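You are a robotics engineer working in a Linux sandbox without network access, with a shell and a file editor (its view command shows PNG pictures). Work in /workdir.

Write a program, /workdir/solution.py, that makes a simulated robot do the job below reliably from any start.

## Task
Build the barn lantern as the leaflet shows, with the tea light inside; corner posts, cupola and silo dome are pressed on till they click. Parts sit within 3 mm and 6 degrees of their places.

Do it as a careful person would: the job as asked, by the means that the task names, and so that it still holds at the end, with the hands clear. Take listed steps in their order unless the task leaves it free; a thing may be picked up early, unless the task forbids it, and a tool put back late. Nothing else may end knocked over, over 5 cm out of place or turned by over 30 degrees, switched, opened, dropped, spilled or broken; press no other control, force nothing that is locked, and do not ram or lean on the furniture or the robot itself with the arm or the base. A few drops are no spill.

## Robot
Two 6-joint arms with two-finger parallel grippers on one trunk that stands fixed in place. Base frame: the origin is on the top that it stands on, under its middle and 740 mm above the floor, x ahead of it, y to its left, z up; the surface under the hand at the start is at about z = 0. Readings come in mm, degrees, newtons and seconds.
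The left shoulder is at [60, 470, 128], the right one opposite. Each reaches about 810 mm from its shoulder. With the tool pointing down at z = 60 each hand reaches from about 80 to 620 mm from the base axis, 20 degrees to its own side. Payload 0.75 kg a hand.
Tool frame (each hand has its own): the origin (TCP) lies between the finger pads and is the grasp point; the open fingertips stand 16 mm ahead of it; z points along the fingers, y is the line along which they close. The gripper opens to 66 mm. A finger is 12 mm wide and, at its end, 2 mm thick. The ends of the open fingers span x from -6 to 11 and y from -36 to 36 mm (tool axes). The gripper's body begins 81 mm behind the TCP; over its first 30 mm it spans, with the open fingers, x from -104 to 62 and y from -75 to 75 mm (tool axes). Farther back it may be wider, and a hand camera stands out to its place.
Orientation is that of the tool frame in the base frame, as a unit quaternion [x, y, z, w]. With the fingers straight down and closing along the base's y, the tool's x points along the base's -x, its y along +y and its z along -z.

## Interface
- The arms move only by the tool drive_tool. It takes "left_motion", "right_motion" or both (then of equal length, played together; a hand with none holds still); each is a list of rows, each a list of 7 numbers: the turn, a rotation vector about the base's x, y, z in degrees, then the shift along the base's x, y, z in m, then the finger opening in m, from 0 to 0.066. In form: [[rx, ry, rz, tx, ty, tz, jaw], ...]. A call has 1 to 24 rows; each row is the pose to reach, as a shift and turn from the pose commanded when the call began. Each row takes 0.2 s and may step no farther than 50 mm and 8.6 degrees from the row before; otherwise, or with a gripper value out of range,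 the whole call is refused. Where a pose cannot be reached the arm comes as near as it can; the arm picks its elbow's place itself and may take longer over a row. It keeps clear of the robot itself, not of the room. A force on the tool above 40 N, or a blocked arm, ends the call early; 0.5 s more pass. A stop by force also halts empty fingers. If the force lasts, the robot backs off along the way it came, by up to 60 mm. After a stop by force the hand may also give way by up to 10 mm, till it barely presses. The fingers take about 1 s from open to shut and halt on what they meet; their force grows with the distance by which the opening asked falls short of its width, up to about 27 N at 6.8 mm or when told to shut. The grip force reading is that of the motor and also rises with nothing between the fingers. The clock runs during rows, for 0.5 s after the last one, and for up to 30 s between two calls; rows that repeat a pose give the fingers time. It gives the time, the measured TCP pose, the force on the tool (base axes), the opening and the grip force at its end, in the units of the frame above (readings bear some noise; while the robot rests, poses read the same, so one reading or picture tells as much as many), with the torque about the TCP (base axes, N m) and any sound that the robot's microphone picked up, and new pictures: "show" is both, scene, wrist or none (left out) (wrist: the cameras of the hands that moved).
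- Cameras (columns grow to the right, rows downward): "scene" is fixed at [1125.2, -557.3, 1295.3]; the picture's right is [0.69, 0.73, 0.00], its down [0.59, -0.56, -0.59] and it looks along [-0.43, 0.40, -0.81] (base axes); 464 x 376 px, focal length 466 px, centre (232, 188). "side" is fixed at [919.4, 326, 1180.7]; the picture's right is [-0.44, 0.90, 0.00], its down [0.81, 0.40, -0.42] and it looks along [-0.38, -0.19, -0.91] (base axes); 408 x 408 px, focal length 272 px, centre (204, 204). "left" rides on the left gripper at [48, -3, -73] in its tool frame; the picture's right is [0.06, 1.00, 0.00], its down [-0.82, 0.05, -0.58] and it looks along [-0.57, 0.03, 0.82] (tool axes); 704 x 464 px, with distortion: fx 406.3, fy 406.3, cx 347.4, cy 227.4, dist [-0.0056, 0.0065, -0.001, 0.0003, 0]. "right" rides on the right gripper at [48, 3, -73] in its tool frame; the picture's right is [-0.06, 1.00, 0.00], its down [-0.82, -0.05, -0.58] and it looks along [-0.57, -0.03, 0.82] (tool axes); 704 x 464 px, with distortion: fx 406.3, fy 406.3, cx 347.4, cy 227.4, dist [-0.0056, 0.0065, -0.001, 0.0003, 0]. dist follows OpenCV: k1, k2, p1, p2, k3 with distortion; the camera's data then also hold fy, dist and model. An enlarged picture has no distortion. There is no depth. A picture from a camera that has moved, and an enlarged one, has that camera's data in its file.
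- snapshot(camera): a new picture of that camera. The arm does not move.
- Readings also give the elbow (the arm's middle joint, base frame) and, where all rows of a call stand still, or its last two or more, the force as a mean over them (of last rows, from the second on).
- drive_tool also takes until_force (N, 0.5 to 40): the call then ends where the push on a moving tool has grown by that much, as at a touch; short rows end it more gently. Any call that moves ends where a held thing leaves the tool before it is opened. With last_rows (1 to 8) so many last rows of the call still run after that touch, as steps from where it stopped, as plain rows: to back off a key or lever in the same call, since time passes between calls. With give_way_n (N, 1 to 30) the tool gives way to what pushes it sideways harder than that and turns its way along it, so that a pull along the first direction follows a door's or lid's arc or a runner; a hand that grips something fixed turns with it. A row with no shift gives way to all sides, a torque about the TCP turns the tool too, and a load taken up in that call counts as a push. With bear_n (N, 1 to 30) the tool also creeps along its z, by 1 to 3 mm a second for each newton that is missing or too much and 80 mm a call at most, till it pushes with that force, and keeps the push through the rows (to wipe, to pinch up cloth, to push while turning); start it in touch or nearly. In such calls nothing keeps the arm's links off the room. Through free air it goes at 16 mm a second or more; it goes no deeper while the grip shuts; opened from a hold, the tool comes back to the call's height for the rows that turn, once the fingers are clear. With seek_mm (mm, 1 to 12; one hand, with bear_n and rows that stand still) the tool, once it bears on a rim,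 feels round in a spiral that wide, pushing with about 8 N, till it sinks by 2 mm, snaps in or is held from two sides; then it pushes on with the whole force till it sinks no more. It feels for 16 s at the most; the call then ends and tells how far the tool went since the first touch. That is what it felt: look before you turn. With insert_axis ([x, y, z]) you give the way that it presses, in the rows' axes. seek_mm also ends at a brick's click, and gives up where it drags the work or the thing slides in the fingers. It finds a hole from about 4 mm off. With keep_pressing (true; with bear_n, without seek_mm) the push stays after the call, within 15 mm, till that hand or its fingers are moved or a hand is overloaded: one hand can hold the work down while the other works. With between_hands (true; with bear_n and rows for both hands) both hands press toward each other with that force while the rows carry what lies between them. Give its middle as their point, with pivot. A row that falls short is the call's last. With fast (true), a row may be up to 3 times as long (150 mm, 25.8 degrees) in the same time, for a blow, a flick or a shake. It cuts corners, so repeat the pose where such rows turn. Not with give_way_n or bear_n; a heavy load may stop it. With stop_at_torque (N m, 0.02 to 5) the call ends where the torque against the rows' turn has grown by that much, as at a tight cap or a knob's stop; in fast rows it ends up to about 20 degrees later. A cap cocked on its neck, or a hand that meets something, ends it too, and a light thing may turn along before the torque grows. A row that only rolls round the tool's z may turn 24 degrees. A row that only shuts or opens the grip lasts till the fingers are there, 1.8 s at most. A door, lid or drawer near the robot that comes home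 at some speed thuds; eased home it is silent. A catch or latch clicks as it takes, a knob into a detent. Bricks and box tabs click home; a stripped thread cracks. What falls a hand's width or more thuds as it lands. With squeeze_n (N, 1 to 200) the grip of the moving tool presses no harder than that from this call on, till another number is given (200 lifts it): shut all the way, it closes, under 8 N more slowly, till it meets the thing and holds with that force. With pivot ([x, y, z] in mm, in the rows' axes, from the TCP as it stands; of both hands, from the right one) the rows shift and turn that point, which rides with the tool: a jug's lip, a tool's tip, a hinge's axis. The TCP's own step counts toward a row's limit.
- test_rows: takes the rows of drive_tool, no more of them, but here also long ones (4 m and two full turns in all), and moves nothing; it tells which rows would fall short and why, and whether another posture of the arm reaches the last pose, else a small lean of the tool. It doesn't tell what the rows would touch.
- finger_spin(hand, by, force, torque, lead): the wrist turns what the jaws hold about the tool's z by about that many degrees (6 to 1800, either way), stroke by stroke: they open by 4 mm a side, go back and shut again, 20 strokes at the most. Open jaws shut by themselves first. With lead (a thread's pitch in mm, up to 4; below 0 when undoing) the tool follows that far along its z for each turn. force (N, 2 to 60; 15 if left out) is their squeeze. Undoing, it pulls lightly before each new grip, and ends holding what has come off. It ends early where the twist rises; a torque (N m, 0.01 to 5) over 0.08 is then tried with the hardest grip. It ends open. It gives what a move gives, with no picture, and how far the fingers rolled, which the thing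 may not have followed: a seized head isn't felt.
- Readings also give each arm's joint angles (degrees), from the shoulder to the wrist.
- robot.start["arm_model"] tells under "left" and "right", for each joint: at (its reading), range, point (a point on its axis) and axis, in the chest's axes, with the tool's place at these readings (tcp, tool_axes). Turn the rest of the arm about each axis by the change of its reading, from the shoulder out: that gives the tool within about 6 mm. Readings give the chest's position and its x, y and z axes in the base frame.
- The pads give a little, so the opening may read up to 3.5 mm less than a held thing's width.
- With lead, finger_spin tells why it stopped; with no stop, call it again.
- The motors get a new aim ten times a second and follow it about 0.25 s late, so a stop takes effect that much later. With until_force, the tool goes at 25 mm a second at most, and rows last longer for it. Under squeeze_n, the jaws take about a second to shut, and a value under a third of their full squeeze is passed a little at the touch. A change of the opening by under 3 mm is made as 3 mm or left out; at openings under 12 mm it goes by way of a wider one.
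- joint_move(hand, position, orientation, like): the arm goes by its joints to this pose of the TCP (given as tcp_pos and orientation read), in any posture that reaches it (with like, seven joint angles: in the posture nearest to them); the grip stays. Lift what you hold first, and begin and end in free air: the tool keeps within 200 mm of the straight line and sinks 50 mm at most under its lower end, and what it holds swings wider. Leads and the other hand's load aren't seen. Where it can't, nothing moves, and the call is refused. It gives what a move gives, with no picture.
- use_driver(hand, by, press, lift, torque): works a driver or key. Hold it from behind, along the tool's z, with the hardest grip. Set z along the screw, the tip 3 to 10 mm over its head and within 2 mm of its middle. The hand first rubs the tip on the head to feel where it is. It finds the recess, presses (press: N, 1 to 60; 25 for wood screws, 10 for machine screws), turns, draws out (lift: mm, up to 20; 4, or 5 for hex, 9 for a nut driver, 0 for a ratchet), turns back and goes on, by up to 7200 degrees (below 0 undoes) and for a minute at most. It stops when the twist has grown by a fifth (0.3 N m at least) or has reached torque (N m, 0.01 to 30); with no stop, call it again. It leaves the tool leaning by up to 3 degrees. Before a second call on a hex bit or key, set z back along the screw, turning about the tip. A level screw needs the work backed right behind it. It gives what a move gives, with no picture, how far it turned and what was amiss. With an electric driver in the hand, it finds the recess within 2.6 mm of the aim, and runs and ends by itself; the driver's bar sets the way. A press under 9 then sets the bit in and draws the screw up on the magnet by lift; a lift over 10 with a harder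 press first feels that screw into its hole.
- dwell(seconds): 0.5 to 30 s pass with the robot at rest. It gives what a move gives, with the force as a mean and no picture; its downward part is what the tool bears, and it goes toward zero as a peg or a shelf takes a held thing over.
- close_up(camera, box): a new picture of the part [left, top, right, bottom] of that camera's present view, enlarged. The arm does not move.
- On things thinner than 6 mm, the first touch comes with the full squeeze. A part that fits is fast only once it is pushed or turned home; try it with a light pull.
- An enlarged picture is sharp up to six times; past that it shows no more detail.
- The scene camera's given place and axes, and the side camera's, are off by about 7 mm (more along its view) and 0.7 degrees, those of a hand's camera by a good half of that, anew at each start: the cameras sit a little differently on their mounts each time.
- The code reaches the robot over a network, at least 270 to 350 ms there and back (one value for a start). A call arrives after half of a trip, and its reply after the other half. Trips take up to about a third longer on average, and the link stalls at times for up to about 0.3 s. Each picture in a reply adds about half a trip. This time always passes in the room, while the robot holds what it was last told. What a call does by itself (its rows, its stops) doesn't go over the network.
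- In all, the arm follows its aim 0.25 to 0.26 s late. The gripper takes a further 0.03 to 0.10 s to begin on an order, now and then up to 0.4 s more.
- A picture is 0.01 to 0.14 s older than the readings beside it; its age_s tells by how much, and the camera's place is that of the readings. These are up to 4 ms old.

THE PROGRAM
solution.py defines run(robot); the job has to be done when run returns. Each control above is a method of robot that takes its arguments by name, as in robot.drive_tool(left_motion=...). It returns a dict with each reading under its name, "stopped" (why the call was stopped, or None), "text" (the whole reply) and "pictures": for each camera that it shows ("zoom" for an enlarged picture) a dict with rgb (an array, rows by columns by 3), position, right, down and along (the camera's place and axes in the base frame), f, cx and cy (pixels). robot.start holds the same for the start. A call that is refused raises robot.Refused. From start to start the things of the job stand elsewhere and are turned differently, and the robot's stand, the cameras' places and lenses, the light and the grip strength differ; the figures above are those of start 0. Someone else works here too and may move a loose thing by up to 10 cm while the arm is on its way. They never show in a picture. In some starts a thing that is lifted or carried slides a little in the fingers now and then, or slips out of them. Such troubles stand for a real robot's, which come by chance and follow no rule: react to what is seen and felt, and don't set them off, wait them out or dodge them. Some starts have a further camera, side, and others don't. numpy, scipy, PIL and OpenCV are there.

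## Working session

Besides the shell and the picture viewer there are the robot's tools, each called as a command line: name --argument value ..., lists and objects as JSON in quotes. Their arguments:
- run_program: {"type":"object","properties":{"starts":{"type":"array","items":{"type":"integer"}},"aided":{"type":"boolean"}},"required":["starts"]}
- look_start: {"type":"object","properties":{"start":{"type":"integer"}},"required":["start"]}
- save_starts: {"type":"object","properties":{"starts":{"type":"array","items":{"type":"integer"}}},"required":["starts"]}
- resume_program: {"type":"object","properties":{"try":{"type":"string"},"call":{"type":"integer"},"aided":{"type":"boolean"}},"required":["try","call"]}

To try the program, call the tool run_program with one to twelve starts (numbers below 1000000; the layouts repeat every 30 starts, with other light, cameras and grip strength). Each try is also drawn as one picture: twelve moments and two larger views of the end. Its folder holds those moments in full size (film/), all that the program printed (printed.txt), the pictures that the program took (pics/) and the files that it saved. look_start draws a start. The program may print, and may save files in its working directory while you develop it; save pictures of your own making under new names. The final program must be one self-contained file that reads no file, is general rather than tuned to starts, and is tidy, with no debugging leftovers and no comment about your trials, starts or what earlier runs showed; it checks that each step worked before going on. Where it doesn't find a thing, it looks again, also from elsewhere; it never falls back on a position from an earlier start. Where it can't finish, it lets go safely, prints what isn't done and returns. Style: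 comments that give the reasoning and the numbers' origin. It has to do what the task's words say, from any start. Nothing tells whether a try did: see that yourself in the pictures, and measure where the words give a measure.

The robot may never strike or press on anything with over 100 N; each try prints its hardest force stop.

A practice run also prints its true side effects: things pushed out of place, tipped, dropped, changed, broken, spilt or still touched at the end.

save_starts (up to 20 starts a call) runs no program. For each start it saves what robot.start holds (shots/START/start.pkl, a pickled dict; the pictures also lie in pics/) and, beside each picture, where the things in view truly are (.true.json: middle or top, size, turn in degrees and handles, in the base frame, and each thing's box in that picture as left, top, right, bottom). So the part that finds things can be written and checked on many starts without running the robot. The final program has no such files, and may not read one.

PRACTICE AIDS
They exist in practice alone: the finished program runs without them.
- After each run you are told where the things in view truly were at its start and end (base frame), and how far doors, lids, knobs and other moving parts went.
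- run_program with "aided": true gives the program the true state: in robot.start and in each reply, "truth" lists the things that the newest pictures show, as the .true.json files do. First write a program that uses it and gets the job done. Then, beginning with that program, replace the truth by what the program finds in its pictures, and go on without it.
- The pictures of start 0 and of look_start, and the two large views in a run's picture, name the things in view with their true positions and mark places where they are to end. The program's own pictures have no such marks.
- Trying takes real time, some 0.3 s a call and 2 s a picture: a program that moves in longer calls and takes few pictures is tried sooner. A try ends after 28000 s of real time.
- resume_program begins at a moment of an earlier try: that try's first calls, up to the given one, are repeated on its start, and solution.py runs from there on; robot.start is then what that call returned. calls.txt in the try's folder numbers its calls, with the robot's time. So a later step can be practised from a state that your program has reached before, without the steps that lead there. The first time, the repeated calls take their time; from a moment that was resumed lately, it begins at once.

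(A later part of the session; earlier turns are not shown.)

```bash
cd /workdir && cat src/01_geom.py src/02_shape.py src/03_parts.py
```

```text
import itertools

import cv2
import numpy as np
from scipy.spatial import ConvexHull
from scipy.spatial.transform import Rotation

# ----------------------------------------------------------------------------
# Poses: 4 x 4 matrices; millimetres and degrees throughout
# ----------------------------------------------------------------------------

UP = np.array([0.0, 0.0, 1.0])


def unit(v):
    v = np.asarray(v, float)
    return v / np.maximum(np.linalg.norm(v, axis=-1, keepdims=True), 1e-12)


def pose(p=(0, 0, 0), R=np.eye(3)):
    T = np.eye(4)
    T[:3, :3], T[:3, 3] = R, p
    return T


def shift(x, y, z):
    return pose((x, y, z))


def turn(axis, degrees):
    """A turn about "x", "y" or "z"."""
    c, s = np.cos(np.radians(degrees)), np.sin(np.radians(degrees))
    i, j = {"x": (1, 2), "y": (2, 0), "z": (0, 1)}[axis]
    T = np.eye(4)
    T[i, i], T[i, j], T[j, i], T[j, j] = c, -s, s, c
    return T


def flat(x, y, z, yaw):
    return shift(x, y, z) @ turn("z", yaw)


def inv(T):
    return pose(-T[:3, :3].T @ T[:3, 3], T[:3, :3].T)


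def apply(T, points):
    return np.asarray(points, float) @ T[:3, :3].T + T[:3, 3]


def twist(v):
    """The pose of a shift v[:3] and a rotation vector v[3:]."""
    return pose(v[:3], cv2.Rodrigues(np.radians(np.asarray(v[3:], float)))[0])


def untwist(T):
    return np.r_[T[:3, 3], Rotation.from_matrix(T[:3, :3]).as_rotvec(degrees=True)]


def angle_between(a, b):
    return np.degrees(np.arccos(np.clip(unit(a) @ unit(b), -1, 1)))


def yaw_of(T):
    return np.degrees(np.arctan2(T[1, 0], T[0, 0]))


def wrap(degrees):
    return (degrees + 180) % 360 - 180


# ----------------------------------------------------------------------------
# Shapes: the lines that a camera sees, and convex pieces that hide or collide
# ----------------------------------------------------------------------------

def circle(r, x=0.0, y=0.0, n=40):
    a = np.arange(n) * 2 * np.pi / n
    return np.c_[x + r * np.cos(a), y + r * np.sin(a)]


def oblong(w, h, x=0.0, y=0.0):
    return np.array([(-1, -1), (1, -1), (1, 1), (-1, 1)]) * (w / 2, h / 2) + (x, y)


def span(x0, x1, y0, y1):
    return oblong(x1 - x0, y1 - y0, (x0 + x1) / 2, (y0 + y1) / 2)


def mirrored(half):
    """A closed outline from its right half, given from the bottom up."""
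    return np.array(list(half) + [(-x, z) for x, z in half[::-1] if x > 0], float)


def lattice(*axes):
    return np.stack(np.meshgrid(*axes, indexing="ij"), -1).reshape(-1, len(axes)).astype(float)


def steps(reach, step):
    return step * np.arange(-round(reach / step), round(reach / step) + 1)


class Shape:
    CREASE = np.cos(np.radians(20))  # a flatter bend shows only as an outline

    def __init__(self):
        self.lines = np.zeros((0, 13))  # two ends, two face normals, 1 for a crease or paint
        self.pieces = []                # the corners of each convex piece

    def draw(self, a, b, n1, n2, crease=None):
        a, b, n1, n2 = np.broadcast_arrays(*np.atleast_2d(a, b, n1, n2))
        crease = (n1 * n2).sum(1) < self.CREASE if crease is None else np.full(len(a), crease)
        self.lines = np.vstack([self.lines, np.c_[a, b, n1, n2, crease]])

    def paint(self, outline, T):
        """A figure in the xy plane of T that is seen from its +z side."""
        P = apply(T, np.c_[outline, np.zeros(len(outline))])
        self.draw(P, np.roll(P, -1, 0), T[:3, 2], T[:3, 2], True)

    def loft(self, *levels, T=np.eye(4), drawn=True, solid=True, crease=None):
        """The convex piece through outlines given as (outline, height)."""
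        points = apply(T, np.vstack([np.c_[o, np.full(len(o), z)] for o, z in levels]))
        if solid:
            self.pieces.append(points)
        if drawn:
            hull = ConvexHull(points)
            normals = hull.equations[:, :3]
            bent = (normals[:, None] * normals[hull.neighbors]).sum(2) < 0.99999
            i, k = np.nonzero(bent & (hull.neighbors > np.arange(len(normals))[:, None]))
            self.draw(points[hull.simplices[i, k - 1]], points[hull.simplices[i, k - 2]],
                      normals[i], normals[hull.neighbors[i, k]], crease)

    def prism(self, outline, low, high, **options):
        self.loft((outline, low), (outline, high), **options)

    def lathe(self, *profile, crease=None):
        """A convex turned piece about z; the profile lists (radius, height)."""
        self.loft(*[(circle(r), z) for r, z in profile], solid=False, crease=crease)
        self.loft(*[(circle(r, n=16), z) for r, z in profile], drawn=False)

    def ring(self, r, z):
        P = np.c_[circle(r), np.full(40, z)]
        self.draw(P, np.roll(P, -1, 0), unit(P * (1, 1, 0)), unit(P * (1, 1, 0)), True)

    def board(self, outline, pieces=None, figures=(), half=2.0):
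        """A board in the xz plane: its anticlockwise outline, and figures on both faces."""
        P = np.insert(np.asarray(outline, float), 1, 0.0, axis=1)
        Q, y = np.roll(P, -1, 0), np.array([0, 1.0, 0])
        normals = unit(np.cross(Q - P, -y))
        self.draw(P - half * y, P + half * y, np.roll(normals, 1, 0), normals)
        for side in (-y, y):
            self.draw(P + half * side, Q + half * side, normals, side)
        for piece in pieces or [outline]:
            self.prism(piece, -half, half, T=turn("x", 90), drawn=False)
        for figure, yaw in itertools.product(figures, (0, 180)):
            self.paint(figure, turn("z", yaw) @ turn("x", 90) @ shift(0, 0, half))

    def add(self, other, T):
        L, R = other.lines, T[:3, :3].T
        moved = np.c_[apply(T, L[:, :3]), apply(T, L[:, 3:6]), L[:, 6:9] @ R, L[:, 9:12] @ R, L[:, 12]]
        self.lines = np.vstack([self.lines, moved])
        self.pieces += [apply(T, piece) for piece in other.pieces]

    def finish(self, spacing=5.0):
        """Works out the pieces' planes, and a cloud of points on them that lie so far apart."""
        hulls = [ConvexHull(piece) for piece in self.pieces]
        planes = [np.unique(hull.equations.round(4), axis=0) for hull in hulls]
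        self.planes, self.first = np.vstack(planes), np.cumsum([0] + [len(p) for p in planes[:-1]])
        self.corners = np.vstack(self.pieces)
        self.low, self.high = self.corners.min(0), self.corners.max(0)
        self.middle = (self.low + self.high) / 2
        self.radius = np.linalg.norm(self.corners - self.middle, axis=1).max()
        cloud = [self.corners]
        for triangle in np.vstack([hull.points[hull.simplices] for hull in hulls]):
            shares = lattice(*[np.linspace(0, 1, int(np.ptp(triangle, axis=0).max() / spacing) + 2)] * 2)
            cloud.append(triangle[0] + shares[shares.sum(1) < 1.001] @ (triangle[1:] - triangle[0]))
        cloud = np.vstack(cloud)
        self.cloud = cloud[np.unique(np.round(cloud / spacing) @ (1, 1e3, 1e6), return_index=True)[1]]
        return self

    def distance(self, points):
        """How far points lie outside (never too much; below 0 inside)."""
        d = np.maximum(self.low - points, points - self.high).max(1)
        near = d < 25
        if near.any():
            beyond = points[near] @ self.planes[:, :3].T + self.planes[:, 3]
            d[near] = np.maximum(d[near], np.maximum.reduceat(beyond, self.first, axis=1).min(1))
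        return d

    def hides(self, points, eye, grow):
        """Which points have the shape, grown by so much, between them and the eye."""
        hidden = np.zeros(len(points), bool)
        ray = eye - points
        t = np.clip(((self.middle - points) * ray).sum(1) / (ray * ray).sum(1), 0, 1)
        near = np.linalg.norm(points + t[:, None] * ray - self.middle, axis=1) < self.radius + 2 * abs(grow)
        if near.any():
            out = points[near] @ self.planes[:, :3].T + (self.planes[:, 3] - grow)
            rate = ray[near] @ self.planes[:, :3].T
            cross = -out / np.where(np.abs(rate) < 1e-9, 1e-9, rate)
            enter = np.maximum.reduceat(np.where(rate < -1e-9, cross, 0), self.first, axis=1)
            leave = np.minimum.reduceat(np.where(rate >= -1e-9, cross, 1), self.first, axis=1)
            housing = 1 - 25 / np.linalg.norm(ray[near], axis=1, keepdims=True)  # a camera's own hides nothing
            hidden[near] = (np.maximum(enter, 0) < np.minimum(leave, housing)).any(1)
        return hidden


# ----------------------------------------------------------------------------
# The kit and the robot as shapes. All sizes were measured in enlarged pictures.
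# A part's origin is the middle of its foot.
# ----------------------------------------------------------------------------

YARD = 14.3                # height of the base's top
FELT = 8.0                 # height of a tray's top
BARN = -28.0               # the barn's middle on the base, along x
HOLES = oblong(84, 92, BARN)
SILO_AT, FENCE_AT = (62, 22), (62, -48)


def base_shape():
    s = Shape()
    corners = np.roll(oblong(184, 124), 2, 0)
    outline = np.vstack([circle(6, x, y, 12)[np.arange(3 * i, 3 * i + 4) % 12] for i, (x, y) in enumerate(corners)])
    s.prism(outline, 0, YARD, drawn=False)
    for figure in [outline, circle(19.7, BARN), circle(21.7, *SILO_AT), oblong(57, 4.8, *FENCE_AT),
                   *[oblong(10.6, 10.6, *hole) for hole in HOLES]]:
        s.paint(figure, shift(0, 0, YARD))
    return s.finish(10)


def tea_light_shape():
    s = Shape()
    s.lathe((18, 0), (19, 1.4), (19, 16.3), (17.8, 17.5), crease=False)
    s.lathe((2.2, 17.5), (4.4, 23), (3, 30), (0.4, 37), crease=False)
    s.ring(18.7, 16.7)
    return s.finish()


def post_shape():
    s = Shape()
    s.loft((oblong(7.6, 7.6), 0), (oblong(10, 10), 2), (oblong(10, 10), 8.5))
    s.loft((oblong(8.6, 8.6), 8.5), (oblong(8.6, 8.6), 69.5), (oblong(5.6, 5.6), 72.5))
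    rib, tip = span(2.4, 7, 2.4, 7), span(3.9, 7, 3.9, 7)
    for yaw in (0, 90, 180, 270):
        s.loft((rib, 8.5), (rib, 69.5), (tip, 72.5), T=turn("z", yaw))
    return s.finish()


def side_wall_shape():
    s = Shape()
    s.board(mirrored([(39.8, 0), (41.3, 3), (41.3, 64)]), figures=[oblong(22, 24, x, 38) for x in (-18, 18)])
    return s.finish()


def gable_shape(door):
    s = Shape()
    wall, gable = [(35.8, 0), (37.3, 3), (37.3, 64.5)], [(48.8, 64.5), (48.8, 66.3), (34, 90), (0, 104)]
    s.board(mirrored(wall + gable), [mirrored(wall), mirrored(gable)], [circle(11, 0, 76), door])
    return s.finish()


def roof_shape():
    s = Shape()
    edge = np.array([(0, 45.3), (34, 31.3), (54.3, 0), (56.7, 1.6), (36, 33.7), (0, 48.5)])
    slabs = [edge[i] * (side, 1) for i in ([0, 1, 4, 5], [1, 2, 3, 4]) for side in (-1, 1)]
    s.board(mirrored(edge), slabs, half=59)
    for side, y, i in itertools.product((-1, 1), (-56, 56), (3, 4)):  # where the white trim ends
        (x0, z0), (x1, z1) = edge[i], edge[i + 1]
        normal = unit((side * (z1 - z0), 0, x0 - x1))
        s.draw((side * x0, y, z0), (side * x1, y, z1), normal, normal, True)
    s.prism(oblong(24, 24), 43.6, 60.5)
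    s.lathe((4, 60.5), (4, 67.5), (3, 69))
    return s.finish(7)


def cupola_shape():
    s = Shape()
    s.lathe((11, 0), (11, 15))
    s.lathe((14, 15), (14, 16.5), (2, 25))
    s.lathe((1.5, 25), (1.5, 35.2), (0.3, 37.2), crease=False)
    for z in (4, 5, 7, 8, 10, 11):
        s.ring(11.15, z)
    return s.finish(4)


def vane_shape():
    s = Shape()
    a = np.radians(np.linspace(-166, 166, 25))
    body = np.c_[5.4 + 17 * np.cos(a), 21.5 + 8.5 * np.sin(a)]
    tail = np.array([body[-1], (-22.3, 29.3), (-19.6, 21.5), (-22.3, 13.7), body[0]])
    s.board(np.vstack([body, tail[1:4]]), [body, tail], [circle(1.6, 15.6, 23.5, 12)])
    s.lathe((5, 0), (5, 14))
    return s.finish(4)


def silo_shape():
    s = Shape()
    s.lathe((20, 0), (21, 1.5), (21, 92.2))
    s.lathe((10, 92.2), (10, 97.7), (8.5, 99.2))
    for z, edge in itertools.product((21, 37, 53, 69, 85), (-0.7, 0.7)):
        s.ring(21.2, z + edge)
    return s.finish(6)


def dome_shape():
    s = Shape()
    s.lathe((22.2, 0), *[(22.2 * np.cos(a), 9 + 14 * np.sin(a)) for a in np.radians(np.arange(0, 89, 11))],
            crease=False)
    return s.finish()


def fence_shape():
    s = Shape()
    pickets = [(x + dx, z) for x in (24.5, 14.7, 4.9)
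               for dx, z in ((3.5, 31), (3.5, 35), (0, 39), (-3.5, 35), (-3.5, 31))]
    foot = [(26.8, 0), (28, 2)]
    s.board(mirrored(foot + pickets[1:]), [mirrored(foot + [(28, 35), (24.5, 39)])],
            [oblong(2.8, 7.3, x, 23.5) for x in steps(19.6, 9.8)])
    return s.finish()


def tray_layout(side):
    """What stands in the holders of the left (1) or the right (-1) tray, and where."""
    things = [("side wall", 35, -67), ("rear wall" if side > 0 else "door wall", -5, 60),
              ("post", 105, 38), ("post", 105, 93)] + [("fence", -40, -72)] * (side > 0)
    return [(name, flat(x, side * y, FELT, 90)) for name, x, y in things]


def tray_shape(side):
    s = Shape()
    s.prism(oblong(290, 258), 0, FELT, drawn=False)
    s.paint(oblong(284, 252), shift(0, 0, FELT))
    for name, T in tray_layout(side):
        if name == "post":
            s.prism(oblong(26, 26), 0, 9, T=T)
        else:
            for y in (-6, 6):
                s.prism(oblong(42 if name in ("side wall", "fence") else 64, 7, 0, y), 0, 11.5, T=T)
    if side > 0:
        s.prism(oblong(3, 3, -105, -25), FELT, FELT + 12, drawn=False)  # a pin meant for the vane
    return s.finish(20)


def leaflet_shape():
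    s = Shape()
    s.loft((span(-97, 97, -210, 210), 0), (span(-97, -90, -210, 210), 265), drawn=False)
    s.paint(oblong(322, 420), shift(4, 0, 133) @ turn("y", 55))
    return s.finish(40)


def finger_shape(side):
    """A finger whose tip lies against the plane y = 0. Only the wedge at its end is drawn."""
    s = Shape()
    tip, neck, bulge, root = [(span(*box) * (1, side), z) for box, z in (
        ((-1.3, 8.7, -0.1, 1.45), 16), ((-13.6, 15.3, 3.3, 16.7), -18),
        ((-24, 31, 5, 26), -46), ((-18, 24, 6, 27), -72))]
    s.loft(tip, neck, crease=False)
    s.lines = s.lines[s.lines[:, [2, 5]].max(1) > 0]
    s.loft(neck, bulge, root, drawn=False)
    return s.finish(6)


def blocks(*boxes):
    s = Shape()
    for *outline, low, high in boxes:
        s.prism(span(*outline), low, high, drawn=False)
    return s.finish(16)


FINGERS = {side: finger_shape(side) for side in (-1, 1)}
# Rail, motor, the camera, and a camera bracket opposite; these and the links have some millimetres to spare.
PALM = blocks((-24, 33, -80, 80, -108, -68), (-42, 34, -32, 32, -225, -85), (30, 68, -14, 14, -97, -64),
              (-114, -40, -27, 27, -146, -84))
FOREARM = blocks((-35, 200, -42, 42, -42, 42), (200, 320, -32, 32, -28, 28))
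UPPER_ARM = blocks((-40, 306, -45, 45, -30, 80))
PAD = np.array([3.7, 0.0, 13.0])  # the fingers flare, so they pinch here, just behind their ends
```

```bash
cd /workdir && cat src/04_fit.py src/05_kin.py src/06_arm.py
```

```text
# ----------------------------------------------------------------------------
# Vision: poses are fitted so that the shapes' lines lie on the pictures' edges
# ----------------------------------------------------------------------------

class Frame:
    """A pose in its parent's frame. With a shape it is a body that can be seen and touched."""

    def __init__(self, local, parent=None, shape=None, grow=-0.15):
        self.local, self.parent, self.shape = local, parent, shape
        self.grow = grow  # how much larger it counts when it hides things

    @property
    def world(self):
        return self.local if self.parent is None else self.parent.world @ self.local

    def put(self, world, parent=None):
        self.parent = parent
        self.local = world if parent is None else inv(parent.world) @ world

    def chain(self):
        return [self] + (self.parent.chain() if self.parent else [])

    @property
    def middle(self):
        return apply(self.world, self.shape.middle)


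def camera_pose(picture):
    axes = np.c_[picture["right"], picture["down"], picture["along"]]
    return pose(picture["position"], Rotation.from_matrix(axes).as_matrix())


class View:
    """A picture, the frame of its camera, and the robot's pieces that stood in the way."""
    BINS = 8

    def __init__(self, picture, camera, screens=()):
        self.camera, self.screens, self.rgb = camera, list(screens), np.asarray(picture["rgb"])
        self.f = np.array([picture["f"], picture.get("fy", picture["f"])], float)
        self.centre = np.array([picture["cx"], picture["cy"]]) - 0.5  # array index of the axis
        self.dist = np.array(picture["dist"], float) if picture.get("dist") is not None else None
        self.size = np.array(self.rgb.shape[1::-1])
        self.smooth = cv2.GaussianBlur(self.rgb.astype(np.float32), (0, 0), 0.8)
        self.maps = {}

    def pixels(self, P):
        """Pixels of points given in the camera's frame."""
        xy = P[..., :2] / np.maximum(P[..., 2:], 1.0)
        if self.dist is not None:
            k1, k2, p1, p2, k3 = self.dist
            x, y = np.clip(xy[..., 0], -2, 2), np.clip(xy[..., 1], -2, 2)
            r2 = x * x + y * y
            xy = xy * (1 + r2 * (k1 + r2 * (k2 + r2 * k3)))[..., None] + np.stack(
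                [2 * p1 * x * y + p2 * (r2 + 2 * x * x), p1 * (r2 + 2 * y * y) + 2 * p2 * x * y], -1)
        return xy * self.f + self.centre

    def project(self, points):
        return self.pixels(apply(inv(self.camera.world), points))

    def on_plane(self, pixels, z):
        """Where the rays of these pixels meet the level plane at z."""
        T = self.camera.world
        xy = (np.asarray(pixels, float).reshape(-1, 2) - self.centre) / self.f
        rays = np.c_[xy, np.ones(len(xy))] @ T[:3, :3].T
        return T[:3, 3] + rays * ((z - T[2, 3]) / np.minimum(rays[:, 2:], -0.02))

    def inside(self, uv, margin=2):
        return ((uv > margin) & (uv < self.size - 1 - margin)).all(-1)

    def scale(self, point):
        """Pixels for each millimetre at that point."""
        return self.f[0] / max(apply(inv(self.camera.world), point)[2], 20)

    def clear(self, points, own, bodies):
        """Which points of a body are not hidden."""
        eye, free = self.camera.world[:3, 3], np.ones(len(points), bool)
        for body in dict.fromkeys([own, *bodies, *self.screens]):
            back, grow = inv(body.world), -0.15 if body is own else body.grow
            free[free] = ~body.shape.hides(apply(back, points[free]), apply(back, eye), grow)
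        return free

    def outline(self, body, bodies, spacing=5.0, limit=500):
        """Points on the body's visible lines (own frame), their pixels and normals in the picture."""
        T = inv(self.camera.world) @ body.world
        L = body.shape.lines
        sight = unit(inv(T)[:3, 3] - (L[:, :3] + L[:, 3:6]) / 2)
        f1, f2 = (sight * L[:, 6:9]).sum(1), (sight * L[:, 9:12]).sum(1)
        L = L[(f1 * f2 < 0) | ((L[:, 12] > 0) & (np.maximum(f1, f2) > 0.1))]
        a, b = apply(T, L[:, :3]), apply(T, L[:, 3:6])
        length = np.linalg.norm(self.pixels(a) - self.pixels(b), axis=1) * (np.minimum(a[:, 2], b[:, 2]) > 15)
        ends = np.r_[0, np.cumsum(length)]
        s = np.arange(spacing / 2, ends[-1], max(spacing, ends[-1] / (8 * limit)))
        i = np.searchsorted(ends, s, "right") - 1
        along = L[i, 3:6] - L[i, :3]
        P = L[i, :3] + along * ((s - ends[i]) / length[i])[:, None]
        uv = self.pixels(apply(T, P))
        keep = np.flatnonzero(self.inside(uv))
        keep = keep[::len(keep) // (2 * limit) + 1]
        keep = keep[self.clear(apply(body.world, P[keep]), body, bodies)]
        P, uv = P[keep], uv[keep]
        t = unit(self.pixels(apply(T, P + 0.1 * unit(along[keep]))) - uv)
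        return P, uv, t[:, ::-1] * (1, -1)

    def edges_across(self, uv, normals, reach):
        """The strongest edges on each search line: offsets in pixels, and strengths from 0 to 1."""
        steps = np.arange(-reach - 2, reach + 3, dtype=float)
        tangents = normals[:, ::-1] * (1, -1)
        profile = 0
        for side in (-1.5, 0, 1.5):
            at = ((uv + side * tangents)[:, None] + steps[:, None] * normals[:, None]).astype(np.float32)
            profile = profile + cv2.remap(self.smooth, at, None, cv2.INTER_LINEAR, borderMode=cv2.BORDER_REPLICATE) / 3
        slope = np.linalg.norm(profile[:, 2:] - profile[:, :-2], axis=2) / 2
        before, mid, after = slope[:, :-2], slope[:, 1:-1], slope[:, 2:]
        peak = (mid >= before) & (mid > after)
        offset = steps[2:-2] + 0.5 * (before - after) / np.minimum(before - 2 * mid + after, -1e-6) * peak
        # Grain gives slopes up to about 2 grey levels a pixel; from 10 on an edge is beyond doubt.
        strength = np.clip(mid - 1.5, 0, None) * peak
        best = np.argsort(-strength, axis=1)[:, :6]
        strength = np.take_along_axis(strength, best, 1)
        return np.take_along_axis(offset, best, 1), strength / (strength + 4)

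    def edge_maps(self, slack):
        """For each direction of a normal, how much of such an edge lies within slack pixels."""
        if slack not in self.maps:
            gx, gy = (cv2.Sobel(self.smooth, cv2.CV_32F, *d, scale=1 / 8) for d in ((1, 0), (0, 1)))
            xx, xy, yy = (cv2.GaussianBlur((a * b).sum(2), (0, 0), 0.7) for a, b in ((gx, gx), (gx, gy), (gy, gy)))
            maps = []
            for a in np.arange(self.BINS) * np.pi / self.BINS:
                c, s = np.float32(np.cos(a)), np.float32(np.sin(a))
                across = np.sqrt(np.abs(c * c * xx + 2 * c * s * xy + s * s * yy))
                along = np.sqrt(np.abs(s * s * xx - 2 * c * s * xy + c * c * yy))
                g = np.clip(across - 2 * along - 0.8, 0, None)
                g = cv2.dilate(g / (g + 4), np.ones((2 * slack - 1,) * 2, np.uint8))
                maps.append(cv2.GaussianBlur(g, (0, 0), 0.6 * slack))
            self.maps[slack] = np.pad(np.array(maps)[:, 1:-1, 1:-1], ((0, 0), (1, 1), (1, 1)))
        return self.maps[slack]

    def bins(self, normals):
        return np.round(np.arctan2(normals[:, 1], normals[:, 0]) * self.BINS / np.pi).astype(int) % self.BINS


def scan(views, body, T, shifts, bodies, slack):
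    """The share of the body's lines that lie within slack mm of an edge, at pose T plus each shift."""
    ghost, total, count = Frame(T, None, body.shape), np.zeros(len(shifts)), 10
    for view in views:
        P, uv, normals = view.outline(ghost, [b for b in bodies if b is not body], 3, 70)
        C, (width, height) = view.camera.world, view.size
        maps = view.edge_maps(int(np.clip(round(slack * view.scale(ghost.middle)), 1, 8)))
        near = apply(inv(C) @ T, P).astype(np.float32)[None] + (shifts @ C[:3, :3]).astype(np.float32)[:, None]
        depth = np.maximum(near[..., 2], 10) / np.float32(view.f[0])
        u = np.clip((near[..., 0] / depth + np.float32(view.centre[0] + 0.5)).astype(int), 0, width - 1)
        v = np.clip((near[..., 1] / depth + np.float32(view.centre[1] + 0.5)).astype(int), 0, height - 1)
        total += maps.take((view.bins(normals) * height + v) * width + u).sum(1)
        count += len(P)
    return total / count


def fit(views, seen, free, bodies=(), slack=(3.0, 1.0)):
    """Moves the free frames until the seen bodies' lines lie on edges in all views.

    free maps each frame to how well it is known: six deviations (mm, degrees) about its own axes.
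    slack gives for each round how far, in mm, a line may lie from its edge. Every point weighs all
    edges near it, ever more narrowly, so that shadows and clutter lose their pull.
    Returns for each seen body and view the number of points, and the share that lie on an edge.
    """
    column = {f: slice(6 * i, 6 * i + 6) for i, f in enumerate(free)}
    start = {f: f.local.copy() for f in free}
    prior = 1 / np.concatenate([np.broadcast_to(np.asarray(s, float), 6) for s in free.values()]) ** 2
    report = {}
    for reach_mm in slack:
        sets = []
        for view, body in itertools.product(views, seen):
            P, uv, normals = view.outline(body, bodies)
            report[body, view] = (0, 0.0)
            if len(P) >= 4:
                reach = int(np.clip(reach_mm * view.scale(body.middle), 3, 60))
                offsets, strengths = view.edges_across(uv, normals, reach)
                sets.append((view, body, P, normals, (uv * normals).sum(1)[:, None] + offsets, strengths, reach))
        for step in range(7):
            H = np.diag(prior)
            g = -prior * np.concatenate([untwist(inv(start[f]) @ f.local) for f in free])
            for view, body, P, normals, edges, strengths, reach in sets:
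                W, C = apply(body.world, P), view.camera.world
                Pc = apply(inv(C), W)
                miss = edges - (view.pixels(Pc) * normals).sum(1)[:, None]
                width = max(0.9, reach * 0.6 ** (step + 1))
                like = strengths * np.exp(-0.5 * (miss / width) ** 2)
                share = like / (like.sum(1, keepdims=True) + 0.12)
                weight = share.sum(1)
                error = (share * miss).sum(1) / (weight + 1e-9)
                # Neighbouring points err alike, hence the extra 1.5 pixels.
                weight = weight / (width + 1.5) ** 2
                n = normals * view.f / Pc[:, 2:]
                pull = np.c_[n, -(n * Pc[:, :2]).sum(1) / Pc[:, 2]] @ C[:3, :3].T
                J = np.zeros((len(P), len(prior)))
                for sign, frame in ((1, body), (-1, view.camera)):
                    for f in set(frame.chain()) & set(free):
                        F = f.world
                        J[:, column[f]] += sign * np.c_[pull @ F[:3, :3],
                                                        np.radians(np.cross(W - F[:3, 3], pull)) @ F[:3, :3]]
                H += J.T @ (J * weight[:, None])
                g += J.T @ (weight * error)
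                report[body, view] = (len(P), float(((strengths > 0.15) & (np.abs(miss) < 1.6)).any(1).mean()))
            change = np.linalg.solve(H, g)
            for f in free:
                f.local = f.local @ twist(change[column[f]])
    spread = np.sqrt(np.diag(np.linalg.inv(H)))
    for f in free:
        f.spread = spread[column[f]]
    return report


# ----------------------------------------------------------------------------
# The arm's kinematics
# ----------------------------------------------------------------------------

class Linkage:
    """Shoulder turn, shoulder, elbow, forearm roll, wrist bend and wrist roll of one arm.

    The angles are those of a right arm; the left arm reads its three rolls the other way.
    """
    REAL = [0, 1, 3, 4, 5, 6]  # the third of the seven joints read is a dummy

    def __init__(self, model, chest):
        points = np.array(model["point"]) + chest
        self.shoulder = points[1]
        self.upper = np.linalg.norm(points[3] - points[1])
        self.fore = np.linalg.norm(points[5] - points[3])
        self.hand = np.linalg.norm(np.array(model["tcp"]) + chest - points[5])
        s = np.sign(model["axis"][0][2])
        self.signs = np.array([s, 1, 1, s, 1, s])
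        self.limits = np.array(model["range"], float)[self.REAL]
        self.crook = np.degrees(np.arctan2(60, 300))  # the elbow sits 60 mm off the 300 mm upper arm

    def from_reading(self, seven):
        return np.array(seven, float)[self.REAL] * self.signs

    def to_reading(self, q):
        return np.insert(q * self.signs, 2, 0.0).tolist()

    def links(self, q):
        """Frames of the shoulder, the elbow, the wrist and the tool."""
        shoulder = pose(self.shoulder) @ turn("z", q[0]) @ turn("y", q[1] + self.crook - 90)
        elbow = shoulder @ shift(self.upper, 0, 0) @ turn("y", q[2] - self.crook) @ turn("x", q[3])
        wrist = elbow @ shift(self.fore, 0, 0) @ turn("y", q[4])
        return shoulder, elbow, wrist, wrist @ turn("x", q[5]) @ shift(self.hand, 0, 0) @ turn("y", 90)

    def tool(self, q):
        return self.links(q)[3]

    def torques(self, q, force=(0, 0, 0), at=(0, 0, 0)):
        """Joint torques in N m from the arm's weight, and from a force at a point of the tool."""
        shoulder, elbow, wrist, tool = self.links(q)
        axes = np.array([UP, shoulder[:3, 1], shoulder[:3, 1], elbow[:3, 0], wrist[:3, 1], wrist[:3, 0]])
        pivots = np.repeat([shoulder[:3, 3], elbow[:3, 3], wrist[:3, 3]], 2, axis=0)
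        loads = [(elbow[:3, 3], -6 * UP, 2), (wrist[:3, 3], -3 * UP, 3), (apply(wrist, (70, 0, 0)), -5.4 * UP, 6),
                 (apply(tool, at), force, 6)]
        return sum((np.arange(6) < n) * (np.cross(p - pivots, f) * axes).sum(1) for p, f, n in loads) / 1000

    def solve(self, T):
        """Joint angles for tool poses (elbow up, wrist bent downward), and their room in degrees.

        The room is the least distance from a joint's limit, a stretched elbow or a straight wrist.
        """
        w = T[..., :3, 3] - self.hand * T[..., :3, 2] - self.shoulder
        azimuth, r = np.arctan2(w[..., 1], w[..., 0]), np.hypot(w[..., 0], w[..., 1])
        d = np.hypot(r, w[..., 2])
        cosine = (d * d - self.upper ** 2 - self.fore ** 2) / (2 * self.upper * self.fore)
        bend = np.arccos(np.clip(cosine, -1, 1))
        lean = np.arctan2(r, w[..., 2]) - np.arctan2(self.fore * np.sin(bend), self.upper + self.fore * np.cos(bend))
        forearm = Rotation.from_euler("ZY", np.stack([azimuth, lean + bend - np.pi / 2], -1).reshape(-1, 2))
        M = np.swapaxes(forearm.as_matrix().reshape(T[..., :3, :3].shape), -1, -2) @ T[..., :3, :3]
        q = np.degrees(np.stack([azimuth, lean, bend, np.arctan2(M[..., 1, 2], -M[..., 2, 2]),
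                                 np.arccos(np.clip(M[..., 0, 2], -1, 1)), np.arctan2(M[..., 0, 1], -M[..., 0, 0])], -1))
        q = q + (0, -self.crook, self.crook, 0, 0, 0)
        room = np.minimum(q - self.limits[:, 0], self.limits[:, 1] - q).min(-1)
        room = np.minimum(room, np.minimum(np.degrees(bend), q[..., 4]) - 15)
        return q, np.where(cosine > 1, -15 - 100 * (cosine - 1), room)


class Arm:
    """Moves one arm to true poses, although its joints are soft, stick and are read with offsets."""
    GIVE = np.array([0.8, 0.216, 0.252, 1.1, 0.7, 2.0])   # degrees by which a joint yields to 1 N m
    STICK = np.array([0.3, 0.18, 0.1, 0.08, 0.05, 0.3])   # degrees by which it trails when unloaded
    RUB = 0.45                                            # its friction grows by this share of the load

    def __init__(self, robot, name):
        self.robot, self.name = robot, name
        self.link = Linkage(robot.start["arm_model"][name], np.array(robot.start["chest position"]))
        self.offsets, self.root = np.zeros(6), np.zeros(3)
        self.learnt = np.zeros((3, 6))  # the lag beyond the model, for each way a joint can go
        self.read(robot.start)
        self.jaw = min(self.gap, 66.0)
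        self.aim = self.link.tool(self.q - self.lag(self.q, np.zeros(6, int)))
        self.aim_known = False

    def read(self, reply):
        get = lambda key: reply[self.name + "_" + key]
        self.reading = pose(get("tcp_pos"), Rotation.from_quat(get("orientation")).as_matrix())
        self.q = self.link.solve(self.reading)[0]
        self.gap, self.force = get("finger_gap"), np.array(get("contact_force"))
        self.reply = reply

    def place(self, q):
        return pose(self.root) @ self.link.tool(q + self.offsets)

    @property
    def tool(self):
        return self.place(self.q)

    def solve(self, T):
        q, room = self.link.solve(pose(-self.root) @ T)
        return q - self.offsets, room

    def lag(self, q, way, force=(0, 0, 0), at=(0, 0, 0)):
        """How far the joints rest off their aim after going that way (1, -1, or 0 to stay put)."""
        sag = self.GIVE * self.link.torques(q, force, at)
        return sag - way * (self.STICK + self.RUB * np.abs(sag)) + self.learnt[way, np.arange(6)]

    def play(self, aims, **options):
        """Sends joint aims as rows, with more rows in between where a step is too long."""
        poses, before = [], self.link.solve(self.aim)[0]
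        for q in aims:
            step = untwist(inv(self.link.tool(before)) @ self.link.tool(q))
            n = int(max(np.linalg.norm(step[:3]) / 40, np.linalg.norm(step[3:]) / 7.5)) + 1
            poses += [self.link.tool(x) for x in np.linspace(before, q, n + 1)[1:]]
            before = q
        self.heard = ""
        for i in range(0, len(poses), 24):
            rows = [[*untwist(T @ inv(self.aim))[3:], *(T - self.aim)[:3, 3] / 1000, self.jaw / 1000]
                    for T in poses[i:i + 24]]
            self.read(self.robot.drive_tool(**{self.name + "_motion": np.array(rows).tolist()}, **options))
            self.aim = poses[i:i + 24][-1]
            self.heard += self.reply["text"]
            if self.reply["stopped"]:
                self.aim, self.aim_known = self.link.tool(self.q - self.lag(self.q, np.zeros(6, int))), False
                return False
        return True

    def find_aim(self):
        """Rows count from the last aim, which isn't told; a joint move sets it outright."""
        self.read(self.robot.joint_move(hand=self.name, position=self.aim[:3, 3].tolist(),
                                        orientation=Rotation.from_matrix(self.aim[:3, :3]).as_quat().tolist(),
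                                        like=self.link.to_reading(self.q)))
        self.aim_known = True

    def follow(self, path, still=0.03, **options):
        """Leads the joints along a path, each aimed ahead by as much as it will trail."""
        aims, before = [], self.q
        for q in path:
            way = (np.sign(q - before) * (np.abs(q - before) > still)).astype(int)
            aims.append(q - self.lag(q, way))
            before = np.where(way != 0, q, before)
        self.way = way
        return self.play(aims, **options)

    def straight(self, T, step=8.0, **options):
        start = self.tool
        v = untwist(inv(start) @ T)
        n = int(max(np.linalg.norm(v[:3]) / step, np.linalg.norm(v[3:]) / 5)) + 1
        return self.follow([self.solve(start @ twist(v * (i + 1) / n))[0] for i in range(n)], **options)

    def settle(self, T, at=(0, 0, 12), within=0.5, tries=6):
        """Corrects until the tool's point is that near its place. Only for free air: it learns the lag."""
        goal = self.solve(T)[0]
        for _ in range(tries):
            self.learnt[self.way, np.arange(6)] += np.clip(0.5 * (self.q - goal), -0.2, 0.2) * (self.way != 0)
            miss = (apply(self.tool, at) - apply(T, at)) * (1, 1, 0.5)
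            if np.linalg.norm(miss) < within:
                break
            self.follow([goal])

    def fingers(self, jaw, **options):
        self.jaw = float(np.clip(jaw, 0, 66))
        return self.follow([self.q], **options)
```

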